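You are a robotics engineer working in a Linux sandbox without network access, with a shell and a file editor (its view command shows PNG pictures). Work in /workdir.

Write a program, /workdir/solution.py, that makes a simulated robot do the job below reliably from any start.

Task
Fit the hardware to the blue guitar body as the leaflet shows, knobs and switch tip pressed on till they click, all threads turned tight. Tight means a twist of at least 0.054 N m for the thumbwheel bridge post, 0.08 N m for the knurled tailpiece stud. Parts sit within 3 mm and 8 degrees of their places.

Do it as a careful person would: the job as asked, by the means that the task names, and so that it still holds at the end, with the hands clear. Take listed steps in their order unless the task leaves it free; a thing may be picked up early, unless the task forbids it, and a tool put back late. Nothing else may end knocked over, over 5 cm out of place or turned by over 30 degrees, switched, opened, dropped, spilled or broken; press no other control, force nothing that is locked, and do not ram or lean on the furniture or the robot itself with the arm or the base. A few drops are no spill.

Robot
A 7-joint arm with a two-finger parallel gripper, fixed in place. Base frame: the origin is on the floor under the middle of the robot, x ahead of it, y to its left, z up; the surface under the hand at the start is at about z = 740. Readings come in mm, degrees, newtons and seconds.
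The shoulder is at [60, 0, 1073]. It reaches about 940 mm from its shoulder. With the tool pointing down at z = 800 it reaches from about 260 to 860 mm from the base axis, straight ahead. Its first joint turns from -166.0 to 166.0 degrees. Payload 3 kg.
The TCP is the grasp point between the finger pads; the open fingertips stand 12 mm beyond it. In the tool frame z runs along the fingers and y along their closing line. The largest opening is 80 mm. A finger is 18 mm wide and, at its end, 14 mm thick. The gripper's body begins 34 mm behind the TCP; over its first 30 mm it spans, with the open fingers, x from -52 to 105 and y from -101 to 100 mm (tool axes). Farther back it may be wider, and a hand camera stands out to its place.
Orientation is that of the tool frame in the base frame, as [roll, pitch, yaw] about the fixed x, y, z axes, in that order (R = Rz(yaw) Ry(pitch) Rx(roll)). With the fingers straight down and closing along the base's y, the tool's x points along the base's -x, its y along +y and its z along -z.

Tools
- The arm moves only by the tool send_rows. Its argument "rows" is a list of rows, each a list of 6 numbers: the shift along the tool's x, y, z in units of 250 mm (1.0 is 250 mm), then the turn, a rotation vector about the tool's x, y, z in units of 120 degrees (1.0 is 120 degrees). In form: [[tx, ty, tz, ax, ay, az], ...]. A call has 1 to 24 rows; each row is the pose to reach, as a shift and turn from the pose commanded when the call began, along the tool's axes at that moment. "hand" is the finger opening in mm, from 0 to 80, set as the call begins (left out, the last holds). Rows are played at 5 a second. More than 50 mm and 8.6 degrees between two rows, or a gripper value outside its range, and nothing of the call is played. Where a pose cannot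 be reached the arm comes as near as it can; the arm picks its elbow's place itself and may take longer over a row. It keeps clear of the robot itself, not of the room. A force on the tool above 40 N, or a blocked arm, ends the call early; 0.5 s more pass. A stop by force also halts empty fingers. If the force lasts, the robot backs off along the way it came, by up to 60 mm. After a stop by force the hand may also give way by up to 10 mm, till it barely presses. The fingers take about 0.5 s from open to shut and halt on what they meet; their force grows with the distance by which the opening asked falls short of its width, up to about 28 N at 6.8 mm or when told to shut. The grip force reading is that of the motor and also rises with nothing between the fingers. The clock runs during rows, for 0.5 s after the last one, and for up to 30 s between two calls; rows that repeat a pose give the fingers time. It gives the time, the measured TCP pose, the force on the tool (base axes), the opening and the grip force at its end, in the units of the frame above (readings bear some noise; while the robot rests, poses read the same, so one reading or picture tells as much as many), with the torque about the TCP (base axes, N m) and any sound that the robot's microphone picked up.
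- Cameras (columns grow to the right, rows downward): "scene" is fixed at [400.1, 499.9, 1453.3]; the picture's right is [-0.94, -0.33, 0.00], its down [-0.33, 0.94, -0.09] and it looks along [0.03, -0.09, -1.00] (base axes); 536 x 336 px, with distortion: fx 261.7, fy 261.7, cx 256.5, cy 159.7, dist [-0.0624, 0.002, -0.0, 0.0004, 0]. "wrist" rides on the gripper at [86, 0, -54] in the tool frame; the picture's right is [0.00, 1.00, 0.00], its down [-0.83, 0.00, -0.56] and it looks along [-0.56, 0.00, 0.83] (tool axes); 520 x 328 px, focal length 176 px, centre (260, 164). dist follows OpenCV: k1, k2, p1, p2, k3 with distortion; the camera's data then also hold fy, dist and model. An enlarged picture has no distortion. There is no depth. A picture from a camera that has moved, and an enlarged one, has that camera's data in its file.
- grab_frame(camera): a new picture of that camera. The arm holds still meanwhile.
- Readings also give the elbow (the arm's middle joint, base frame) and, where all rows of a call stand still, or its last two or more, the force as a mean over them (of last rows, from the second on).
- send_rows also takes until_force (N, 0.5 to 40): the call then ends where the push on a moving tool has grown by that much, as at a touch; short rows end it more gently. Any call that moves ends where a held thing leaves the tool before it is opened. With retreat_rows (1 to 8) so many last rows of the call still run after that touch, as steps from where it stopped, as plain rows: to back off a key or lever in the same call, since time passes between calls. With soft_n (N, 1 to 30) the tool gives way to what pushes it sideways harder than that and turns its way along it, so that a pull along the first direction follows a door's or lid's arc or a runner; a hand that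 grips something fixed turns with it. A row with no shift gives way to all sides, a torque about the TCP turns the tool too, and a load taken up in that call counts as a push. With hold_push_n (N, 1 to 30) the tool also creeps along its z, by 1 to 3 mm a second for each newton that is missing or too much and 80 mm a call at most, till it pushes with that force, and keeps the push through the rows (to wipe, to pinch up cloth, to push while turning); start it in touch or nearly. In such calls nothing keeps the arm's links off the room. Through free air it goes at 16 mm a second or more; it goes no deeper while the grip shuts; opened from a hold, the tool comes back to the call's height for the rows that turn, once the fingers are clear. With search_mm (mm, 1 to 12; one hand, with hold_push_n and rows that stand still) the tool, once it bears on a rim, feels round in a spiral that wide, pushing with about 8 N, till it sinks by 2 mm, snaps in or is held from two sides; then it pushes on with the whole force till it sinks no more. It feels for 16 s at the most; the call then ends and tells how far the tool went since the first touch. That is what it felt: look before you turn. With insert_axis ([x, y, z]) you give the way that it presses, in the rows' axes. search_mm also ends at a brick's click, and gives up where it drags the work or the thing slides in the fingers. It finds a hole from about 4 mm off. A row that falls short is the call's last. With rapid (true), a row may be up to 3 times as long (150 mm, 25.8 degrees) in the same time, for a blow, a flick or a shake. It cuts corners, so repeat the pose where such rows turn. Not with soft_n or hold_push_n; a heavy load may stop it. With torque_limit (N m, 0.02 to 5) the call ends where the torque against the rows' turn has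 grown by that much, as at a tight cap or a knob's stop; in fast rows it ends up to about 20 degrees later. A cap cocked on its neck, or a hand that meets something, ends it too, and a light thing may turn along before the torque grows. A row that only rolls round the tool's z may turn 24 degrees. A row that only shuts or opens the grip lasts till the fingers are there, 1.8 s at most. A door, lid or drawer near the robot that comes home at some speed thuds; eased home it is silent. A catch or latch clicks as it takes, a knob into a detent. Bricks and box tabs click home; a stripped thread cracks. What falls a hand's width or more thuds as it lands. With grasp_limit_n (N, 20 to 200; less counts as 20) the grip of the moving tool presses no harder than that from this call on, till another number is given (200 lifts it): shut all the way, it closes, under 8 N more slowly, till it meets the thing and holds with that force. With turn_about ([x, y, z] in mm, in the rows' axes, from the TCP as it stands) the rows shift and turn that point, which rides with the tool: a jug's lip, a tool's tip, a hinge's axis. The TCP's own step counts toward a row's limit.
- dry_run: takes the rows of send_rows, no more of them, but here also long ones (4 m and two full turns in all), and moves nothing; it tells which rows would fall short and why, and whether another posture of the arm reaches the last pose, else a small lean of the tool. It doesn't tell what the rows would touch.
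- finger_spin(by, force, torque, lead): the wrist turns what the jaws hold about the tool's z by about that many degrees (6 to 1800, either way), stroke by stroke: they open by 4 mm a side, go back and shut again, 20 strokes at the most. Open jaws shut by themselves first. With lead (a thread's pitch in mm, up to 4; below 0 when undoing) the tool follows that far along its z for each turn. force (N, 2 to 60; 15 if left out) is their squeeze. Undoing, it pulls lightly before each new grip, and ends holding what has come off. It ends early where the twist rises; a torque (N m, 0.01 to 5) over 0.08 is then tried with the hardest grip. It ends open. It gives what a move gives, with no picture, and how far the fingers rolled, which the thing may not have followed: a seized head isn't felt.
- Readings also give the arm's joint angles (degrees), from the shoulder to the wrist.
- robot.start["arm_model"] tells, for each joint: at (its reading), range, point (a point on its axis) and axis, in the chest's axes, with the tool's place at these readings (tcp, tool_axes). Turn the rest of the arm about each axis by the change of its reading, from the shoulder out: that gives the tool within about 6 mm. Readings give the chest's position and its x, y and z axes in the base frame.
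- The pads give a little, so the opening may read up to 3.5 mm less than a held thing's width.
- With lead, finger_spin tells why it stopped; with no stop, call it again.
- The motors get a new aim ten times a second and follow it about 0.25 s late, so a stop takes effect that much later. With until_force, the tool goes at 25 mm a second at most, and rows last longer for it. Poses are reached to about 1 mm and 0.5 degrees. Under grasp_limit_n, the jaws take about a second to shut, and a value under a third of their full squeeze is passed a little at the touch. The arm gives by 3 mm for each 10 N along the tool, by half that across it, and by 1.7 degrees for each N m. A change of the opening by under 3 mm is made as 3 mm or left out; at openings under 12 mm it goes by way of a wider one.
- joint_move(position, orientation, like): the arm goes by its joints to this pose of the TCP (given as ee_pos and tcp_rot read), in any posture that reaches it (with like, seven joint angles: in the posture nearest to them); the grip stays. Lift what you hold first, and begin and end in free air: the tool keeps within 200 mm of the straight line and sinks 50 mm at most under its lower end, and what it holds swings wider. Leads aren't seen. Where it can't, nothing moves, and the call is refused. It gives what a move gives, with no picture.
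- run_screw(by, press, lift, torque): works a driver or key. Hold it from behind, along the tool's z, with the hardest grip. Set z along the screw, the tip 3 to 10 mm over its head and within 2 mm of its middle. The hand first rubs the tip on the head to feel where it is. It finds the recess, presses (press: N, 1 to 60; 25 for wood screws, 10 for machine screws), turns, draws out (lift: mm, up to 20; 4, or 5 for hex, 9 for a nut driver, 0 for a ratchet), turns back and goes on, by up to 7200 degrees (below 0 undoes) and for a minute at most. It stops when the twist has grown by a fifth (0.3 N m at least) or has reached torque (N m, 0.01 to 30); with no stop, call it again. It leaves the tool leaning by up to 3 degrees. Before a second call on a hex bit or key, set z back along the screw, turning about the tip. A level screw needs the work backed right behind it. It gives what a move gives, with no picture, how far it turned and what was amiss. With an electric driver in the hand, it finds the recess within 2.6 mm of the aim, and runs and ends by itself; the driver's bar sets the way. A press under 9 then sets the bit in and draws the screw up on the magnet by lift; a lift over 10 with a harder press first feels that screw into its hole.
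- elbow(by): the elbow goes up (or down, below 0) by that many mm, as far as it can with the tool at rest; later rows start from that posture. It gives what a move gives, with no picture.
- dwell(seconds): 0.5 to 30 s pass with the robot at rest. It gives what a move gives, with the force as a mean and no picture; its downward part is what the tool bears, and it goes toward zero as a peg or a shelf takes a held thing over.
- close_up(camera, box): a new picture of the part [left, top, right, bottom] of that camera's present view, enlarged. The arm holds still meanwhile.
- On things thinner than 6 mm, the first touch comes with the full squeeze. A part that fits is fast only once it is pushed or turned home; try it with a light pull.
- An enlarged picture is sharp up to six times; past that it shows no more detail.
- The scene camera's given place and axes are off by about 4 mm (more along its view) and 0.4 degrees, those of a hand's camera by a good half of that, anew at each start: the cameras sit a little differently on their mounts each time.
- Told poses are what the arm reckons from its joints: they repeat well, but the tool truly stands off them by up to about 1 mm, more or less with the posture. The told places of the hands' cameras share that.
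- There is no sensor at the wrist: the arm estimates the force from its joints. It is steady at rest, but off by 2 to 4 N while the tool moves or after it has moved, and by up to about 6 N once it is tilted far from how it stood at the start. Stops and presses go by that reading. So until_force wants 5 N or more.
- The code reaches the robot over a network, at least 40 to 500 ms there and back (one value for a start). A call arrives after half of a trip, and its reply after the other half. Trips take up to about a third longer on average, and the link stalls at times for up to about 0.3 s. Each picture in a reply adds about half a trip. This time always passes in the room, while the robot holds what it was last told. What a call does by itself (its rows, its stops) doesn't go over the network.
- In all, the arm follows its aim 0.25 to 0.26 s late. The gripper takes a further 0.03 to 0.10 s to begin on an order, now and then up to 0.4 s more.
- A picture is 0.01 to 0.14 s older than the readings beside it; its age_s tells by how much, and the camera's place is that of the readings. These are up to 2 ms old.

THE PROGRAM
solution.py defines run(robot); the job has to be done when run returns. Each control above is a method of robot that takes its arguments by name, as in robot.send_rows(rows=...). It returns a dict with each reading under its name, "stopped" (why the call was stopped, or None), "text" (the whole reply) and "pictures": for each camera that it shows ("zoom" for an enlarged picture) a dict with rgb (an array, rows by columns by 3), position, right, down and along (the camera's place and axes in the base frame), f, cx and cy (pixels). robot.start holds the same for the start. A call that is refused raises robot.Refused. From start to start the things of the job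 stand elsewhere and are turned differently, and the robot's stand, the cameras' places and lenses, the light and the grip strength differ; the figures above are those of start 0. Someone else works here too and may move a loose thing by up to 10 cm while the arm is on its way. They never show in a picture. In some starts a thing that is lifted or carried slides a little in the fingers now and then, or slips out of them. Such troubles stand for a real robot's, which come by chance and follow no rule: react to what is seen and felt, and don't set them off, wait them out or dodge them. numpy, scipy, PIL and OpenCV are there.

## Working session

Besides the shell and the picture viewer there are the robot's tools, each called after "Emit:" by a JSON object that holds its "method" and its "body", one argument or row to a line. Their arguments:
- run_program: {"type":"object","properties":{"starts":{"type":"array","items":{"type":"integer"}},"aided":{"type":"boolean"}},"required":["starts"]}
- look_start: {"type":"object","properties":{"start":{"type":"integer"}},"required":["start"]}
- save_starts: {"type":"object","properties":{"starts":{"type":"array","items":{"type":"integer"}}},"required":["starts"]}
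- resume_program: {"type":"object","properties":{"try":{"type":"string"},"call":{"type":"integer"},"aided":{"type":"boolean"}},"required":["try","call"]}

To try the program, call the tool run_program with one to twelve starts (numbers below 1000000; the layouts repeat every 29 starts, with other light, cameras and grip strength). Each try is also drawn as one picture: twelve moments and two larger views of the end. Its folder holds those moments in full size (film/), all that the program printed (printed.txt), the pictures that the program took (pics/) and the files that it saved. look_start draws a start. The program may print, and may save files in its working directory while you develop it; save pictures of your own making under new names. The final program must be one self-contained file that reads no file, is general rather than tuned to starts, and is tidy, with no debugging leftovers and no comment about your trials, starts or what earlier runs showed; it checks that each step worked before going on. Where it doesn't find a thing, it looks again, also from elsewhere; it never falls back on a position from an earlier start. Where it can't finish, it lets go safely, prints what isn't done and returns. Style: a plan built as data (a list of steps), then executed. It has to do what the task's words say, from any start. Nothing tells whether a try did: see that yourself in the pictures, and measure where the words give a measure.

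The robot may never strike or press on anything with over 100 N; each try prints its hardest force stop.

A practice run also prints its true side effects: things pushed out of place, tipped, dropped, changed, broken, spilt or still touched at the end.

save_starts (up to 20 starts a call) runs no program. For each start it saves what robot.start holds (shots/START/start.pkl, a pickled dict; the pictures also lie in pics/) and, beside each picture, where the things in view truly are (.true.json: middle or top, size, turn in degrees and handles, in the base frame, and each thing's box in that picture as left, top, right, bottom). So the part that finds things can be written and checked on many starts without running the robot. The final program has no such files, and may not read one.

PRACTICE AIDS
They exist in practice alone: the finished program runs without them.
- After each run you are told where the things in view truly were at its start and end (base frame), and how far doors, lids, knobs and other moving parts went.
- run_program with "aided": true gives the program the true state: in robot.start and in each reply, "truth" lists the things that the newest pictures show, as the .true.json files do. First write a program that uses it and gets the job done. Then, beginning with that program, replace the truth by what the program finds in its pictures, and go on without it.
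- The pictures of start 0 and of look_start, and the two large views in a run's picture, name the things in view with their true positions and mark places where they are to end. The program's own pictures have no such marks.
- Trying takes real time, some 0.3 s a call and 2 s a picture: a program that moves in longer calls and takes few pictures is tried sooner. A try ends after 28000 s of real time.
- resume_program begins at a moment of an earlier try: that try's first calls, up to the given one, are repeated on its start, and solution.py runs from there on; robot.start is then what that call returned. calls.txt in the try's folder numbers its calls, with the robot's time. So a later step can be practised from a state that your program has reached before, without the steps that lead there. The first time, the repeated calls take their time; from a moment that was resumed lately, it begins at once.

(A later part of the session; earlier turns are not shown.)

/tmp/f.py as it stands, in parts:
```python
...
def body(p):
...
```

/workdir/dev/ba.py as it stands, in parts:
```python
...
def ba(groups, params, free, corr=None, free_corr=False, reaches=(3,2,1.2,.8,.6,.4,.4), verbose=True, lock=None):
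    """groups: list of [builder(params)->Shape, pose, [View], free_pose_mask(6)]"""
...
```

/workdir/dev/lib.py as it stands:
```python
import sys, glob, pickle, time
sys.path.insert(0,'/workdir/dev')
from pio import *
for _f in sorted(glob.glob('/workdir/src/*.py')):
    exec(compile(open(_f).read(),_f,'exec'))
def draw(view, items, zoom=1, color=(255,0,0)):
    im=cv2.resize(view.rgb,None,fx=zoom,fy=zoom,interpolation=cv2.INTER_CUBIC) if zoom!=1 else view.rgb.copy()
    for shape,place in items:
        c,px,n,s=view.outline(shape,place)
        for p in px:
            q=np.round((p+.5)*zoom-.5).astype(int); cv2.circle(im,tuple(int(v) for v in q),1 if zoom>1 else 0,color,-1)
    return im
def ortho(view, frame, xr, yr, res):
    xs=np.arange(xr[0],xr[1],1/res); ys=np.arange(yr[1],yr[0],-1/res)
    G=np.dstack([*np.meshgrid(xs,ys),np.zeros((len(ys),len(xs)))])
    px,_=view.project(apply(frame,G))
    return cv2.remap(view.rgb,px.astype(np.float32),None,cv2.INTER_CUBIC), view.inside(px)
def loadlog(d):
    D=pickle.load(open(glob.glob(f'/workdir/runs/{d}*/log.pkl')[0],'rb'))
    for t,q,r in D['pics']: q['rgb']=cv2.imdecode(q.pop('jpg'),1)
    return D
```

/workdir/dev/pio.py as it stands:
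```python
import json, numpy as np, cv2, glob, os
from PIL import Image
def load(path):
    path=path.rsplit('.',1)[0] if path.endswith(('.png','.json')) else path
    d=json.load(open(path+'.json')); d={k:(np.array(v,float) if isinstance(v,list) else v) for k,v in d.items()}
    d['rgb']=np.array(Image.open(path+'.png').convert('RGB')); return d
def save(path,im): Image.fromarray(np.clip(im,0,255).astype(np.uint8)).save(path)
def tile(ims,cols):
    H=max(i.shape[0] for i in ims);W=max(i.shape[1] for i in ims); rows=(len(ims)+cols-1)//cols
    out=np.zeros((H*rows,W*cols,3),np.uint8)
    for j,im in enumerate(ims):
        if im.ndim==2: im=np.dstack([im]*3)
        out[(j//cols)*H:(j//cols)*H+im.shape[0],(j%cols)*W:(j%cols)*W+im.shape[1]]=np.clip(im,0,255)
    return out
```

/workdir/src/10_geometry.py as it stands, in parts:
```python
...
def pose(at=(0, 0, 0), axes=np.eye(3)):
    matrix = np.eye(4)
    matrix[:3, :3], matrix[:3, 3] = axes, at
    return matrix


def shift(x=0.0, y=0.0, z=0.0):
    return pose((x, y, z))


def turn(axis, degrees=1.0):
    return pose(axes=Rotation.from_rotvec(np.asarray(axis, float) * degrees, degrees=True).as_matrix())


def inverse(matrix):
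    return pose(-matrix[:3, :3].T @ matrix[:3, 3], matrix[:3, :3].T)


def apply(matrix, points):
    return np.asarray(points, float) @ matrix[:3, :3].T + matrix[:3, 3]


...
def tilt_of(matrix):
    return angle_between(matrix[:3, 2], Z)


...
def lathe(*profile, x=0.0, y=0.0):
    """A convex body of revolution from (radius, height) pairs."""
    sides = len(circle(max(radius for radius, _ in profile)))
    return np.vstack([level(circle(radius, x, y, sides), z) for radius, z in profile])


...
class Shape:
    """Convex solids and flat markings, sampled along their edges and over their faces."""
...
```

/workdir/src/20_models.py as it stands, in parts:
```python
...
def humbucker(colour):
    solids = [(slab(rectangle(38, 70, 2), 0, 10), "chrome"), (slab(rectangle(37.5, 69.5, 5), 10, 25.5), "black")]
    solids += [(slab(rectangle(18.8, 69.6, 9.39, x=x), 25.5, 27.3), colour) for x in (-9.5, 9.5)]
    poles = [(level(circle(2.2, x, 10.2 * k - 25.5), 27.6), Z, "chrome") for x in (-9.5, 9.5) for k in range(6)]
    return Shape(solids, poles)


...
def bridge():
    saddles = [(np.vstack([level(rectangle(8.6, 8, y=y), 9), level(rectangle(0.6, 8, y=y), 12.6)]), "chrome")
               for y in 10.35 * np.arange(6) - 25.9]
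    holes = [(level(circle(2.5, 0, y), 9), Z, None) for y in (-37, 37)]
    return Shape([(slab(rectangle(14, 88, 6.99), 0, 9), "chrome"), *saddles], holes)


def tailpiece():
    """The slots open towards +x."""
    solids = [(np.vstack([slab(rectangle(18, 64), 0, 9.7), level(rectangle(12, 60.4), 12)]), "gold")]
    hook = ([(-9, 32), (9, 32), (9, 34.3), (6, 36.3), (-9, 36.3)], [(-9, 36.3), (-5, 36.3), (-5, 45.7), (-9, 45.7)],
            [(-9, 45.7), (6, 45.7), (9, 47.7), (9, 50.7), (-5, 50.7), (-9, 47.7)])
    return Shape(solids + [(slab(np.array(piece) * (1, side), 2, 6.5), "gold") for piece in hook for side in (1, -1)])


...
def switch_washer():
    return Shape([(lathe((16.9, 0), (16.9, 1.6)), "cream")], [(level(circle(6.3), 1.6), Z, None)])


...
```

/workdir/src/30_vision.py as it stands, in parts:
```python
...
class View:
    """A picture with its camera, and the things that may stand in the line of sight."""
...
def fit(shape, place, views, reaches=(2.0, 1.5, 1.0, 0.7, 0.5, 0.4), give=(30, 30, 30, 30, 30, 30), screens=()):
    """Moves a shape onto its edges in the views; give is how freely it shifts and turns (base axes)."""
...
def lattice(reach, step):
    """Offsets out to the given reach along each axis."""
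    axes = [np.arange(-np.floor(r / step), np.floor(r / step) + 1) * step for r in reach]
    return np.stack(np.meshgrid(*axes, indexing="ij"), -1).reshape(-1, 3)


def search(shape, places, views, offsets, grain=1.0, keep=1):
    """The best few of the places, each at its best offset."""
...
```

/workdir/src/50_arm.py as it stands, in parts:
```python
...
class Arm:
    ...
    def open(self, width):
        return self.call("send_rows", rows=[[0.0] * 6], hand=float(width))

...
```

View /workdir/start0/pics/000_scene.png

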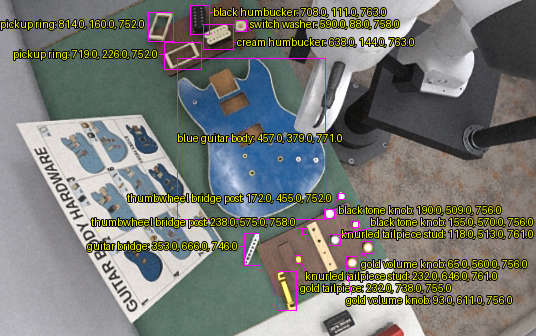

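```bash
cd /workdir && cat dev/ba.py dev/collect.py; python3 - <<'E'
import json
d=json.load(open('shots/0/pics/000_scene.true.json'))
print(d.keys())
for t in d['things']: print(t)
E
ls runs/009_start2 runs/007_start2; ls runs/006_start2/film | head
```

```text
# parametric bundle adjustment (dev only)
def ba(groups, params, free, corr=None, free_corr=False, reaches=(3,2,1.2,.8,.6,.4,.4), verbose=True, lock=None):
    """groups: list of [builder(params)->Shape, pose, [View], free_pose_mask(6)]"""
    params=dict(params)
    for reach in reaches:
        for g in groups:
            for v in g[2]: v.camera=v.told@corr[v.cid]
        NC=6*len(corr); n=len(free)+NC+6*len(groups); H=np.eye(n)*1e-3; b=np.zeros(n); errs=[]
        cache={}
        for gi,g in enumerate(groups):
            if g[0] not in cache:
                S=g[0](params); dS=[]
                for k in free:
                    d=None
                    for eps in (1e-3,-1e-3):
                        S2=g[0]({**params,k:params[k]+eps})
                        if S2.at.shape==S.at.shape and np.abs(S2.at-S.at).max()<0.02: d=(S2.at-S.at)/eps; break
                    if d is None:
                        from scipy.spatial import cKDTree
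                        dist,j=cKDTree(S2.at).query(S.at); d=(S2.at[j]-S.at)/eps*(dist<0.01)[:,None]
                    dS.append(d)
                cache[g[0]]=S,dS
            S,dS=cache[g[0]]; P=g[1]; piv=P[:3,3]
            for v in g[2]:
                c,found,nr,sc,w=v.match(S,P,reach)
                if not len(c): continue
                pts=apply(P,S.at[c]); e,gr=v.misfit(pts,found,nr,sc)
                J=np.zeros((len(c),n))
                for k,d in enumerate(dS): J[:,k]=((d[c]@P[:3,:3].T)*gr).sum(1)
                if free_corr:
                    gl=gr@v.camera[:3,:3]; pl=(pts-v.eye)@v.camera[:3,:3]
                    J[:,len(free)+6*v.cid:len(free)+6*v.cid+6]=-np.c_[gl,np.radians(np.cross(pl,gl))]
                o=len(free)+NC+6*gi
                J[:,o:o+6]=np.c_[gr,np.radians(np.cross(pts-piv,gr))]*np.array(g[3])
                ww=w/(1+(e/np.maximum(.5*reach,.7/sc))**2)**2
                H+=J.T@(J*ww[:,None]); b+=J.T@(ww*e); errs.append(np.sqrt((ww*e*e).sum()/ww.sum()))
        H[np.arange(len(free)),np.arange(len(free))]+=1.0
        for k,c in enumerate(corr):
            o=len(free)+6*k; W=np.diag([.05,.05,.05,3,3,3]); H[o:o+6,o:o+6]+=W; b[o:o+6]+=W@np.r_[c[:3,3],rotation_vector(c)]
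        s=-np.linalg.solve(H,b)
        for k,name in enumerate(free): params[name]+=s[k]
        corr=[c@pose(s[len(free)+6*k:len(free)+6*k+3])@turn(s[len(free)+6*k+3:len(free)+6*k+6]) for k,c in enumerate(corr)]
        for gi,g in enumerate(groups):
            o=len(free)+NC+6*gi; g[1]=nudge(g[1],s[o:o+6],g[1][:3,3].copy())
    for g in groups:
        for v in g[2]: v.camera=v.told@corr[v.cid]
    if verbose:
        print({k:round(float(params[k]),2) for k in free}); print('rms',np.round(errs,2))
        if free_corr: [print('corr',c[:3,3].round(2),rotation_vector(c).round(3)) for c in corr]
        for g in [g for g in groups if any(g[3])]: print(' pose',g[1][:3,3].round(2),'yaw %.2f tilt %.2f'%(heading(g[1][:3,0]),tilt_of(g[1])))
    return params,corr
def run(robot):
    robot=Spy(robot); a=Arm(robot); robot.moves=[]; rng=np.random.default_rng(int(abs(robot.start['ee_pos'][0])*10))
    def go(T):
        q=next(a.kinematics.postures(T),None)
        if q is None: print(robot.tag,'no posture'); return
        t0=a.reading['t']
        try: r=a.swing_to(T,q)
        except robot.Refused as e: print('refused',e); return
        robot.moves.append((q.round(),a.joints,round(r['t']-t0,1),(a.tool[:3,3]-T[:3,3]).round(1),rotation_vector(inverse(T)@a.tool).round(1)))
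        e=np.linalg.norm(a.tool[:3,3]-T[:3,3])
        if r['stopped'] or e>3: print(robot.tag,'short',round(e,1),r['stopped'],r['joint angles'])
    def cam_at(c,R): return pose(np.array(c)-R[:3,:3]@a.mount[:3,3],R[:3,:3])
    def box(c,h): return np.array(c)+np.array(list(itertools.product((-h,h),(-h,h),(0,))))
    b=[t for t in robot.things if t['name']=='BODY'][0]
    B=pose([*b['centre'][:2],780])@turn(Z,b['yaw']); yaw=b['yaw'] if (B[:3,1]@B[:3,3])>0 else b['yaw']-180
    F=pose([*b['centre'][:2],740])@turn(Z,yaw)
    robot.tag='body'; go(cam_at(apply(F,[0,0,330]),upright(yaw+90,34.2))); a.picture()
    a.picture(apply(B,box([0,0,0],130)))
    go(cam_at(apply(B,[-40,0,170]),upright(yaw+90,0))); a.picture(apply(B,box([-40,-20,0],70)))
    robot.tag='fing'
    for w in (0,40):
        a.open(w); a.picture(apply(a.tool,list(itertools.product((-10,10),(-w/2-20,w/2+20),(-20,14)))))
    a.open(80); robot.tag='body'
    go(cam_at(apply(B,[-40,0,170])+F[:3,1]*110,upright(yaw+90,0))); a.picture(apply(B,box([-40,-20,0],80)))
    go(cam_at(apply(B,[-40,0,170])-F[:3,1]*110,upright(yaw+270,0))); a.picture(apply(B,box([-40,-20,0],80)))
    robot.tag='leaf'; go(cam_at(apply(F,[0,50,290]),upright(yaw+270,-20))); a.picture(apply(F,[[-200,250,10],[200,250,10],[-200,330,170],[200,330,170]]))
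    for side in (1,-1):
        robot.tag='zone'; go(cam_at(apply(F,[side*345,0,330]),upright(yaw+90,34.2) if side<0 else upright(yaw+270,15))); a.picture()
        w=[t for t in robot.things if t['name']=='wash'][0]
        G=pose([*w['centre'][:2],740])@turn(Z,w['yaw'])@shift(30 if side>0 else -640,108)
        robot.tag='tile%d'%side
        for y in (-200,-120,-40,40,120,200):
            go(cam_at(apply(G,[0,y,330]),upright(heading(G[:3,1])-10*0,34.2) if side<0 else upright(heading(G[:3,1])+180,20))); a.picture(apply(G,[[-155,y,0],[155,y,0]]))
        for t in list(robot.things):
            c=np.array(t['centre'])
            if t['name'] in('BODY','leaf','bb','pb') or t['name'] not in SHORT.values() or apply(inverse(F),c)[0]*side<0: continue
            if not(t['tilt']>22 or (t['tilt']>3 and rng.random()<.35) or rng.random()<.12): continue
            robot.tag=('part',t); az=heading(c); far=np.hypot(*c[:2])>760
            y=az+(0 if far else rng.choice([0,110,180,250])); R=upright(y,25 if far else 0); e=upright(y)[:3,0]
            h=max(t['size'])/2+10; pts=c+np.array(list(itertools.product((-h,h),(-h,h),(-8,8))))*.8
            go(cam_at([c[0],c[1],925 if far else 900],R)); a.picture(pts)
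            go(cam_at(np.array([c[0],c[1],925 if far else 900])+e*(-70 if far else 115),R)); a.picture(pts)
    robot.dump(mount=a.mount,moves=robot.moves)
    print(' '.join(f"{t['name']}{apply(inverse(F),t['centre'])[:2].round().astype(int).tolist()}T{t['tilt']}y{t['yaw']-yaw:.0f}" for t in robot.things if t['name'] in('tip','leaf','bb','pb')),len(robot.things))
dict_keys(['time_s', 'things'])
{'name': 'blue guitar body', 'centre': [457.0, 379.0, 771.0], 'size': [432.0, 311.0, 62.0], 'yaw': -44.0, 'tilt': 0, 'foot_top_z': [740.0, 802.0], 'box': [177, 58, 325, 219]}
{'name': 'cream humbucker', 'centre': [638.0, 144.0, 763.0], 'size': [38.0, 70.0, 28.0], 'yaw': -45.0, 'tilt': 0, 'foot_top_z': [749.0, 777.0], 'box': [203, 24, 233, 49]}
{'name': 'pickup ring', 'centre': [719.0, 226.0, 752.0], 'size': [49.0, 91.0, 7.0], 'yaw': -45.0, 'tilt': 0, 'foot_top_z': [749.0, 756.0], 'box': [164, 42, 201, 69]}
{'name': 'black humbucker', 'centre': [708.0, 111.0, 763.0], 'size': [38.0, 70.0, 28.0], 'yaw': 25.0, 'tilt': 0, 'foot_top_z': [749.0, 777.0], 'box': [190, 5, 209, 34]}
{'name': 'pickup ring', 'centre': [814.0, 160.0, 752.0], 'size': [49.0, 91.0, 7.0], 'yaw': -171.0, 'tilt': 10, 'foot_top_z': [740.0, 764.0], 'box': [148, 12, 173, 41]}
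{'name': 'guitar bridge', 'centre': [353.0, 666.0, 746.0], 'size': [14.0, 88.0, 13.0], 'yaw': 177.0, 'tilt': 0, 'foot_top_z': [740.0, 753.0], 'box': [244, 233, 259, 265]}
{'name': 'gold tailpiece', 'centre': [232.0, 738.0, 755.0], 'size': [18.0, 102.0, 12.0], 'yaw': -142.0, 'tilt': 0, 'foot_top_z': [749.0, 761.0], 'box': [277, 271, 296, 310]}
{'name': 'switch washer', 'centre': [590.0, 88.0, 758.0], 'size': [34.0, 34.0, 2.0], 'yaw': -45.0, 'tilt': 0, 'foot_top_z': [757.0, 759.0], 'box': [235, 20, 246, 31]}
{'name': 'thumbwheel bridge post', 'centre': [172.0, 455.0, 752.0], 'size': [17.0, 17.0, 24.0], 'yaw': 22.0, 'tilt': 0, 'foot_top_z': [740.0, 764.0], 'box': [338, 193, 345, 199]}
{'name': 'knurled tailpiece stud', 'centre': [232.0, 646.0, 761.0], 'size': [15.0, 15.0, 24.0], 'yaw': -58.0, 'tilt': 0, 'foot_top_z': [749.0, 772.0], 'box': [295, 255, 301, 263]}
{'name': 'thumbwheel bridge post', 'centre': [238.0, 575.0, 758.0], 'size': [17.0, 17.0, 24.0], 'yaw': 71.0, 'tilt': 49, 'foot_top_z': [743.0, 773.0], 'box': [302, 228, 307, 234]}
{'name': 'knurled tailpiece stud', 'centre': [118.0, 513.0, 761.0], 'size': [15.0, 15.0, 24.0], 'yaw': -52.0, 'tilt': 0, 'foot_top_z': [749.0, 772.0], 'box': [351, 221, 358, 227]}
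{'name': 'gold volume knob', 'centre': [65.0, 560.0, 756.0], 'size': [25.0, 25.0, 14.0], 'yaw': -175.0, 'tilt': 0, 'foot_top_z': [749.0, 763.0], 'box': [361, 241, 373, 253]}
{'name': 'black tone knob', 'centre': [190.0, 509.0, 756.0], 'size': [25.0, 25.0, 14.0], 'yaw': 28.0, 'tilt': 0, 'foot_top_z': [749.0, 763.0], 'box': [324, 209, 334, 218]}
{'name': 'gold volume knob', 'centre': [93.0, 611.0, 756.0], 'size': [25.0, 25.0, 14.0], 'yaw': -37.0, 'tilt': 0, 'foot_top_z': [749.0, 763.0], 'box': [346, 256, 357, 268]}
{'name': 'black tone knob', 'centre': [155.0, 570.0, 756.0], 'size': [25.0, 25.0, 14.0], 'yaw': -120.0, 'tilt': 0, 'foot_top_z': [749.0, 763.0], 'box': [329, 234, 340, 245]}
runs/007_start2:
calls.txt
film
film.png
log.pkl
pics
printed.txt
solution.py

runs/009_start2:
calls.txt
film
film.png
log.pkl
pics
printed.txt
solution.py
00_0s.png
01_12s.png
02_22s.png
03_37s.png
04_50s.png
05_55s.png
06_69s.png
07_78s.png
08_94s.png
09_106s.png
```

```bash
cd /workdir && cat > /tmp/a.py <<'E'
exec(open('/workdir/dev/lib.py').read())
D=loadlog('007_start13')
print([ (t if isinstance(t,str) else t[1]['name'],q['rgb'].shape) for t,q,r in D['pics']])
L=[q['rgb'] for t,q,r in D['pics'] if t=='leaf']
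save('/tmp/leaf.png',L[0])
B=[q['rgb'] for t,q,r in D['pics'] if t=='body']
save('/tmp/body.png',tile(B[:4],2))
E
python3 /tmp/a.py
```

```text
[('body', (328, 520, 3)), ('body', (328, 520, 3)), ('body', (328, 520, 3)), ('fing', (328, 520, 3)), ('fing', (328, 520, 3)), ('body', (328, 520, 3)), ('body', (328, 520, 3)), ('leaf', (328, 520, 3)), ('zone', (328, 520, 3)), ('tile1', (328, 520, 3)), ('tile1', (328, 520, 3)), ('tile1', (328, 520, 3)), ('tile1', (328, 520, 3)), ('tile1', (328, 520, 3)), ('tile1', (328, 520, 3)), ('hbC', (328, 520, 3)), ('hbC', (328, 520, 3)), ('zone', (328, 520, 3)), ('tile-1', (328, 520, 3)), ('tile-1', (328, 520, 3)), ('tile-1', (328, 520, 3)), ('tile-1', (328, 520, 3)), ('tile-1', (328, 520, 3)), ('tile-1', (328, 520, 3)), ('bridge', (328, 520, 3)), ('bridge', (328, 520, 3)), ('post', (328, 520, 3)), ('post', (328, 520, 3)), ('stud', (328, 520, 3)), ('stud', (328, 520, 3)), ('kG', (328, 520, 3)), ('kG', (328, 520, 3)), ('kB', (328, 520, 3)), ('kB', (328, 520, 3))]
```

View /tmp/leaf.png

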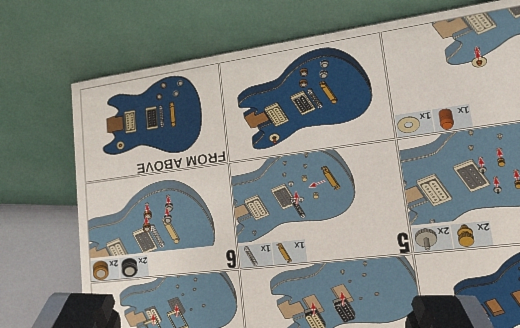

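View /tmp/body.png

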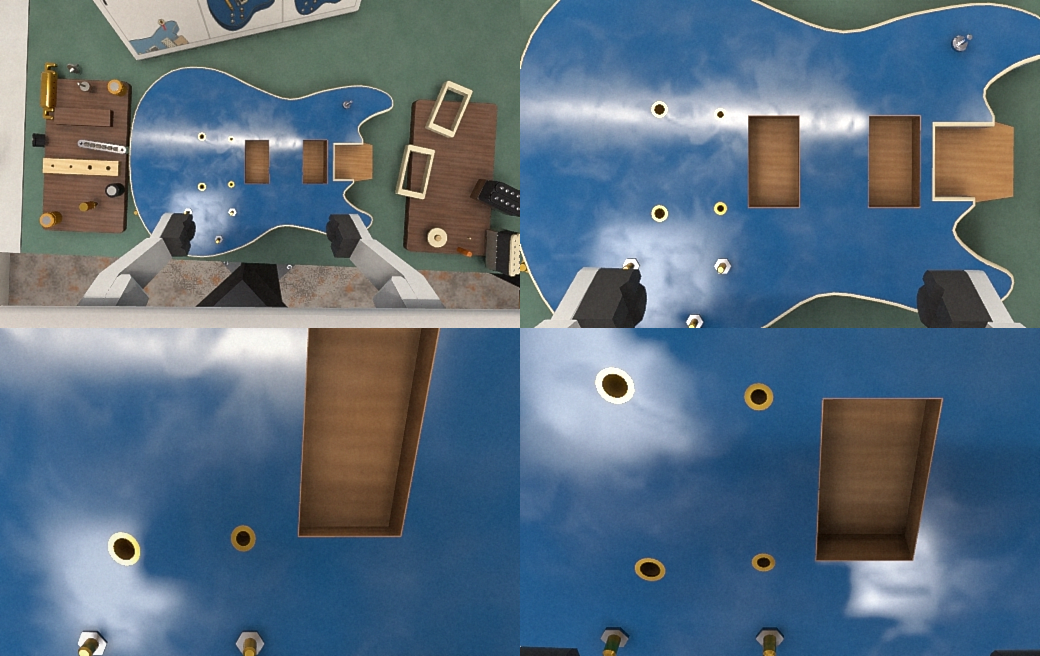

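```bash
cd /workdir && cat > /tmp/a.py <<'E'
exec(open('/workdir/dev/lib.py').read())
D=loadlog('009')
import collections
G=collections.defaultdict(list)
for t,q,r in D['pics']: G[t].append(q['rgb'])
def crop(im): return im[:,96:424]
save('/tmp/o.png',tile([crop(G[k][i]) for k in('switch','tip','studinv','post') for i in range(4)],4))
print(D['corr'][:3,3])
E
python3 /tmp/a.py
```

```text
[-1.30417551  0.84801601 -5.68682507]
```

View /tmp/o.png

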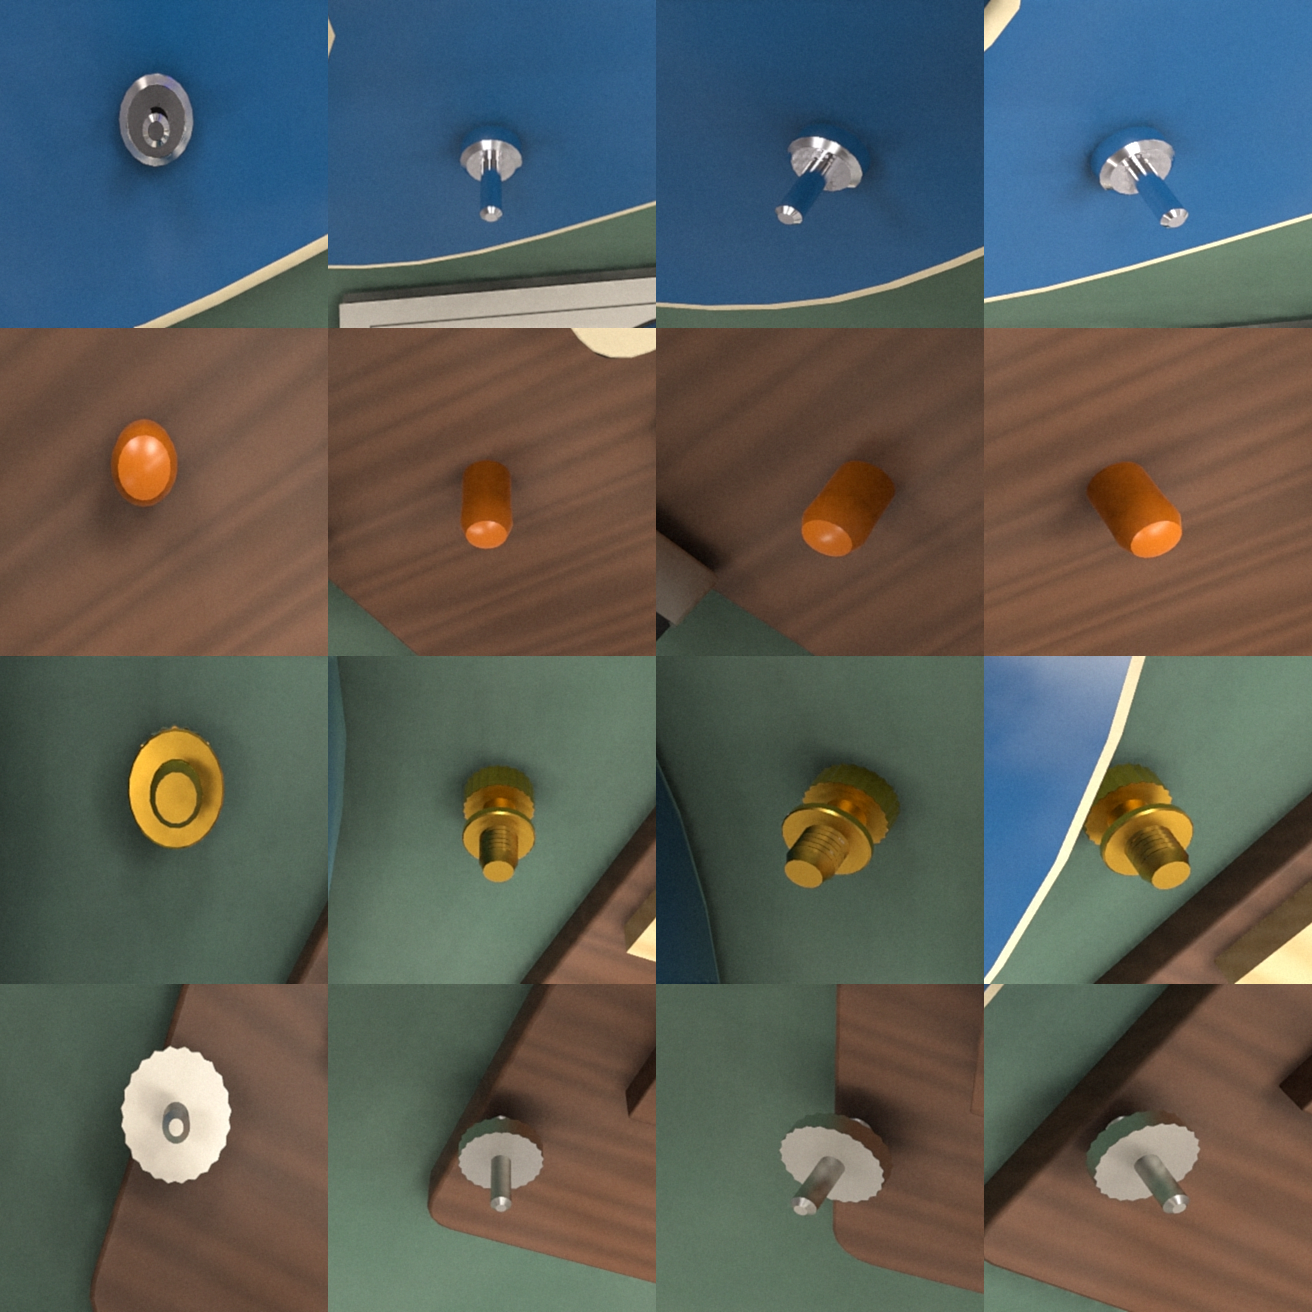

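```bash
cd /workdir && cat > /tmp/f3.py <<'E'
exec(open('/workdir/dev/lib.py').read()); exec(open('/workdir/dev/ba.py').read())
D=loadlog('009')
import collections
G=collections.defaultdict(list)
for t,q,r in D['pics']:
    v=View(q,D['corr']); v.cid=0; G[t].append(v)
corr=[D['corr']]
b=[t for t in D['things'] if t['name']=='BODY'][0]
B=pose([*b['centre'][:2],784])@turn(Z,b['yaw'])@shift(0,3)
def sw(p): return Shape([(lathe((p['r'],0),(p['r'],p['h1']),(p['r2'],p['h2'])),'chrome'),(lathe((p['rl'],p['h2']),(p['rl'],p['h3']),(p['rt'],p['h4'])),'chrome')])
def tip(p): return Shape([(lathe((p['r0'],0),(p['r'],p['h1']),(p['r2'],p['h2']),(0.5,17)),'orange')])
def stud(p): return Shape([(lathe((p['re'],0),(p['rt'],p['he']),(p['rt'],p['h1'])), "gold"), (lathe((p['rf'], p['h1']), (p['rf'], p['h2'])), "gold"),
                  (lathe((p['rn'], p['h2']), (p['rn'], p['h3'])), "gold"), (lathe((p['rh'], p['h3']), (p['rh'], p['h4'])), "gold")])
def post(p): return Shape([(lathe((2.3, 0), (2.3, p['h1'])), "chrome"), (lathe((p['r'], p['h1']), (p['r'], p['h2'])), "chrome"),
                  (lathe((p['rp'], p['h2']), (p['rp'], p['h3']), (p['rt'], 24)), "chrome")])
ims=[]
def do(tag,f,p,P,free):
    S=f(p); P=search(S,[P],G[tag],lattice((4,4,2),.5),.5)[0]
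    g=[f,P,G[tag],[1,1,1,0,0,0]]
    p,_=ba([g],p,free,corr,reaches=(1.2,1,.8,.6,.4,.4,.3,.3))
    ims.extend(draw(v,[(f(p),g[1])])[:,96:424] for v in G[tag]); return g[1]
P=do('switch',sw,dict(r=6,h1=2.8,r2=4.8,h2=4,rl=2,h3=17,rt=1.1,h4=18),B@shift(138.5,93),['r','h1','r2','h2','rl','h3','rt'])
print(apply(inverse(B),P[:3,3]))
do('tip',tip,dict(r0=5,r=5,h1=12,r2=4,h2=15.5),shift(649,142,749),['r0','r','h1','r2','h2'])
do('studinv',stud,dict(re=3,rt=3.8,he=1.5,h1=8,rf=7.4,h2=9.5,rn=3.5,h3=16,rh=7.35,h4=23.5),shift(201,523,763.5)@turn(X,180),['re','rt','he','h1','rf','h2','rn','h3','rh','h4'])
do('post',post,dict(h1=7,h2=11,r=8.25,rp=2,h3=23,rt=1.1),shift(265,640,749),['h1','h2','r','rp','h3','rt'])
save('/tmp/o.png',tile(ims,4))
E
python3 /tmp/f3.py
```

```text
{'r': 5.78, 'h1': 3.1, 'r2': 4.97, 'h2': 4.27, 'rl': 2.08, 'h3': 16.75, 'rt': 1.2}
rms [0.12 0.11 0.13 0.09]
 pose [590.58 384.76 784.07] yaw -42.00 tilt 0.00
[1.38678496e+02 9.19345723e+01 6.98619379e-02]
{'r0': 5.06, 'r': 5.07, 'h1': 12.46, 'r2': 4.01, 'h2': 15.93}
rms [0.1  0.1  0.12 0.11]
 pose [649.6  142.06 748.88] yaw 0.00 tilt 0.00
{'re': 2.95, 'rt': 4.18, 'he': 1.31, 'h1': 8.56, 'rf': 7.38, 'h2': 9.82, 'rn': 3.51, 'h3': 16.63, 'rh': 7.36, 'h4': 22.94}
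rms [0.09 0.1  0.1  0.11]
 pose [201.5  523.18 762.83] yaw 0.00 tilt 180.00
{'h1': 7.16, 'h2': 11.1, 'r': 8.3, 'rp': 1.89, 'h3': 22.5, 'rt': 1.34}
rms [0.13 0.1  0.12 0.13]
 pose [265.42 640.78 748.72] yaw 0.00 tilt 0.00
```

View /tmp/o.png

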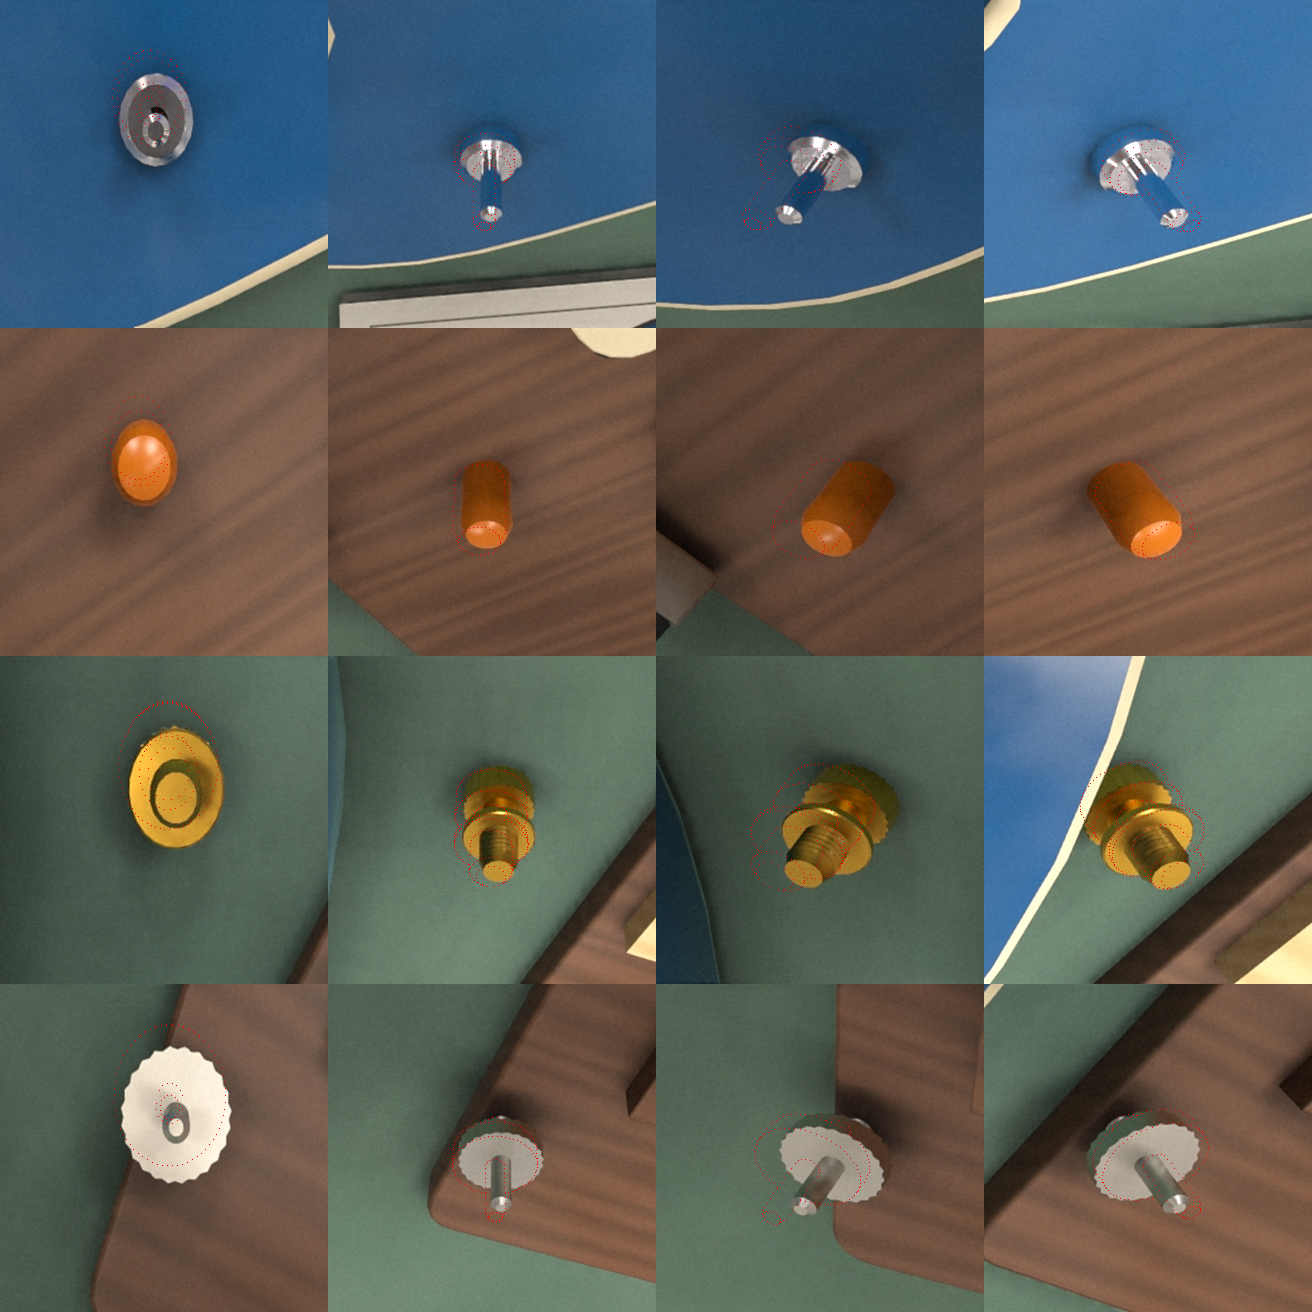

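```bash
cd /workdir && sed -i 's/^        corr=\[c@pose/        if free_corr: corr=[c@pose/' dev/ba.py && sed -i "s/save('\/tmp\/o.png',tile(ims,4))/save('\/tmp\/o.png',tile([i[50:270,50:280] for i in ims],4))/" /tmp/f3.py && python3 /tmp/f3.py
```

```text
{'r': 5.91, 'h1': 3.47, 'r2': 4.84, 'h2': 5.0, 'rl': 1.93, 'h3': 16.89, 'rt': 1.21}
rms [0.1  0.08 0.08 0.1 ]
 pose [590.54 384.85 783.97] yaw -42.00 tilt 0.00
[ 1.38585811e+02  9.19787161e+01 -2.56596924e-02]
{'r0': 4.88, 'r': 5.08, 'h1': 13.03, 'r2': 4.05, 'h2': 16.11}
rms [0.12 0.05 0.06 0.05]
 pose [649.61 142.19 748.99] yaw 0.00 tilt 0.00
{'re': 3.07, 'rt': 3.94, 'he': 2.32, 'h1': 9.13, 'rf': 7.26, 'h2': 9.78, 'rn': 3.74, 'h3': 17.35, 'rh': 7.41, 'h4': 23.4}
rms [0.13 0.06 0.07 0.1 ]
 pose [201.27 523.36 763.18] yaw 0.00 tilt 180.00
{'h1': 7.23, 'h2': 11.37, 'r': 8.37, 'rp': 2.01, 'h3': 22.27, 'rt': 0.69}
rms [0.1  0.06 0.09 0.08]
 pose [265.33 640.28 749.72] yaw 0.00 tilt 0.00
```

View /tmp/o.png

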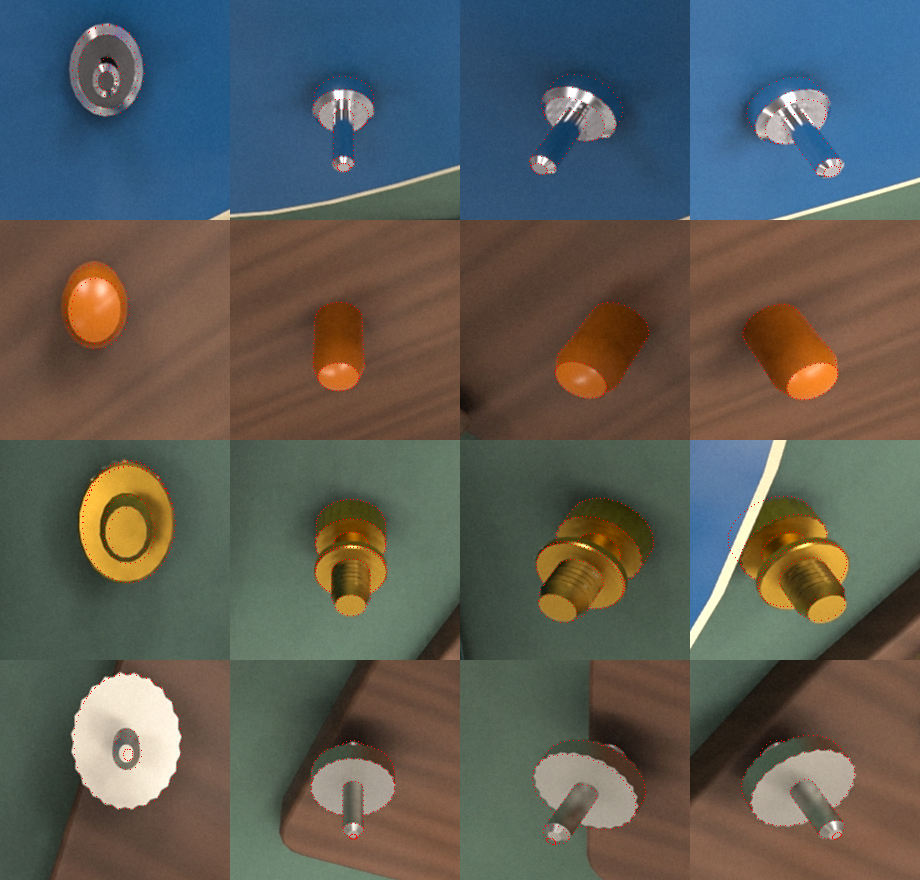

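```bash
cd /workdir && cat > /tmp/f4.py <<'E'
exec(open('/tmp/f3.py').read().split("P=do(")[0])
def post(p): return Shape([(lathe((2.3, 0), (2.3, p['h1'])), "chrome"), (lathe((p['r'], p['h1']), (p['r'], p['h2'])), "chrome"),
                  (lathe((p['rp'], p['h2']), (p['rp'], p['h3']), (p['rt'], p['h4'])), "chrome")])
S=post(dict(h1=8,h2=12,r=8.3,rp=2,h3=23,rt=1.2,h4=24))
g=[post,shift(265.33,640.28,749),G['post'],[1,1,0,0,0,0]]; p,_=ba([g],dict(h1=8,h2=12,r=8.3,rp=2,h3=23,rt=1.2,h4=24),['h1','h2','r','rp','h3','rt','h4'],corr,reaches=(.8,.6,.4,.4,.3,.3))
p=dict(re=3.05,rt=3.95,he=2.3,h1=9,rf=7.3,h2=10.3,rn=3.6,h3=17.3,rh=7.4,h4=23.5)
P=search(stud(p),[shift(-6,563,740)],G['stud'],lattice((4,4,2),.5),.5)[0]; P[2,3]=740
g=[[stud,P,G['stud'],[1,1,0,0,0,0]],[stud,shift(201.27,523.36,763.3)@turn(X,180),G['studinv'],[1,1,1,0,0,0]]]
p,_=ba(g,p,list(p),corr,reaches=(.8,.6,.4,.4,.3,.3))
ims.extend(draw(v,[(stud(p),g[0][1])])[:,96:424] for v in G['stud'])
for tag,S in (('bridge',bridge()),('tail',tailpiece()),('hb',humbucker('cream')),('wash',switch_washer())):
    c={'bridge':[169,642,760],'tail':[213,758,754],'hb':[558,137,763],'wash':[512,80,757]}[tag]
    t=min(D['things'],key=lambda t:np.linalg.norm(np.subtract(t['centre'],c))); print(t)
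    Ps=[pose(t['centre'])@turn(Z,t['yaw']+k)@turn(X,a)@turn(Y,b)@pose(-S.centre) for k in(0,180) for a,b in {(0,0),(t['tilt'],0),(-t['tilt'],0),(0,t['tilt']),(0,-t['tilt'])}]
    P=search(S,Ps,G[tag],lattice((4,4,3),1),1)[0]; P=fit(S,P,G[tag]); print(P[:3,3].round(1),tilt_of(P))
    ims.extend(draw(v,[(S,P)])[:,60:460] for v in G[tag])
save('/tmp/o.png',tile(ims,4))
E
python3 /tmp/f4.py
```

```text
{'h1': 8.01, 'h2': 12.1, 'r': 8.37, 'rp': 2.01, 'h3': 23.02, 'rt': 1.01, 'h4': 24.18}
rms [0.11 0.06 0.1  0.08]
 pose [265.33 640.27 749.  ] yaw 0.00 tilt 0.00
{'re': 3.05, 'rt': 3.94, 'he': 2.54, 'h1': 9.05, 'rf': 7.31, 'h2': 10.28, 'rn': 3.61, 'h3': 17.47, 'rh': 7.4, 'h4': 23.45}
rms [0.11 0.1  0.1  0.07 0.13 0.07 0.09 0.09]
 pose [ -6.58 563.16 740.  ] yaw 0.00 tilt 0.00
 pose [201.28 523.35 763.22] yaw 0.00 tilt 180.00
{'name': 'bridge', 'centre': [169.0, 642.0, 760.0], 'size': [14.0, 88.0, 13.0], 'yaw': 84.0, 'tilt': 9, 'foot_top_z': [749.0, 772.0]}
[169.9 641.9 753.9] 8.06269526016579
{'name': 'tail', 'centre': [213.0, 758.0, 754.0], 'size': [18.0, 102.0, 12.0], 'yaw': -31.0, 'tilt': 9, 'foot_top_z': [740.0, 767.0]}
[212.8 757.2 747.3] 8.468321833857807
{'name': 'hbC', 'centre': [558.0, 137.0, 763.0], 'size': [38.0, 70.0, 28.0], 'yaw': -44.0, 'tilt': 0, 'foot_top_z': [749.0, 777.0]}
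[558.7 137.6 749.3] 0.6809076643006879
{'name': 'wash', 'centre': [512.0, 80.0, 758.0], 'size': [34.0, 34.0, 2.0], 'yaw': -44.0, 'tilt': 0, 'foot_top_z': [757.0, 759.0]}
[512.2  80.7 757.1] 1.0000552203576796
```

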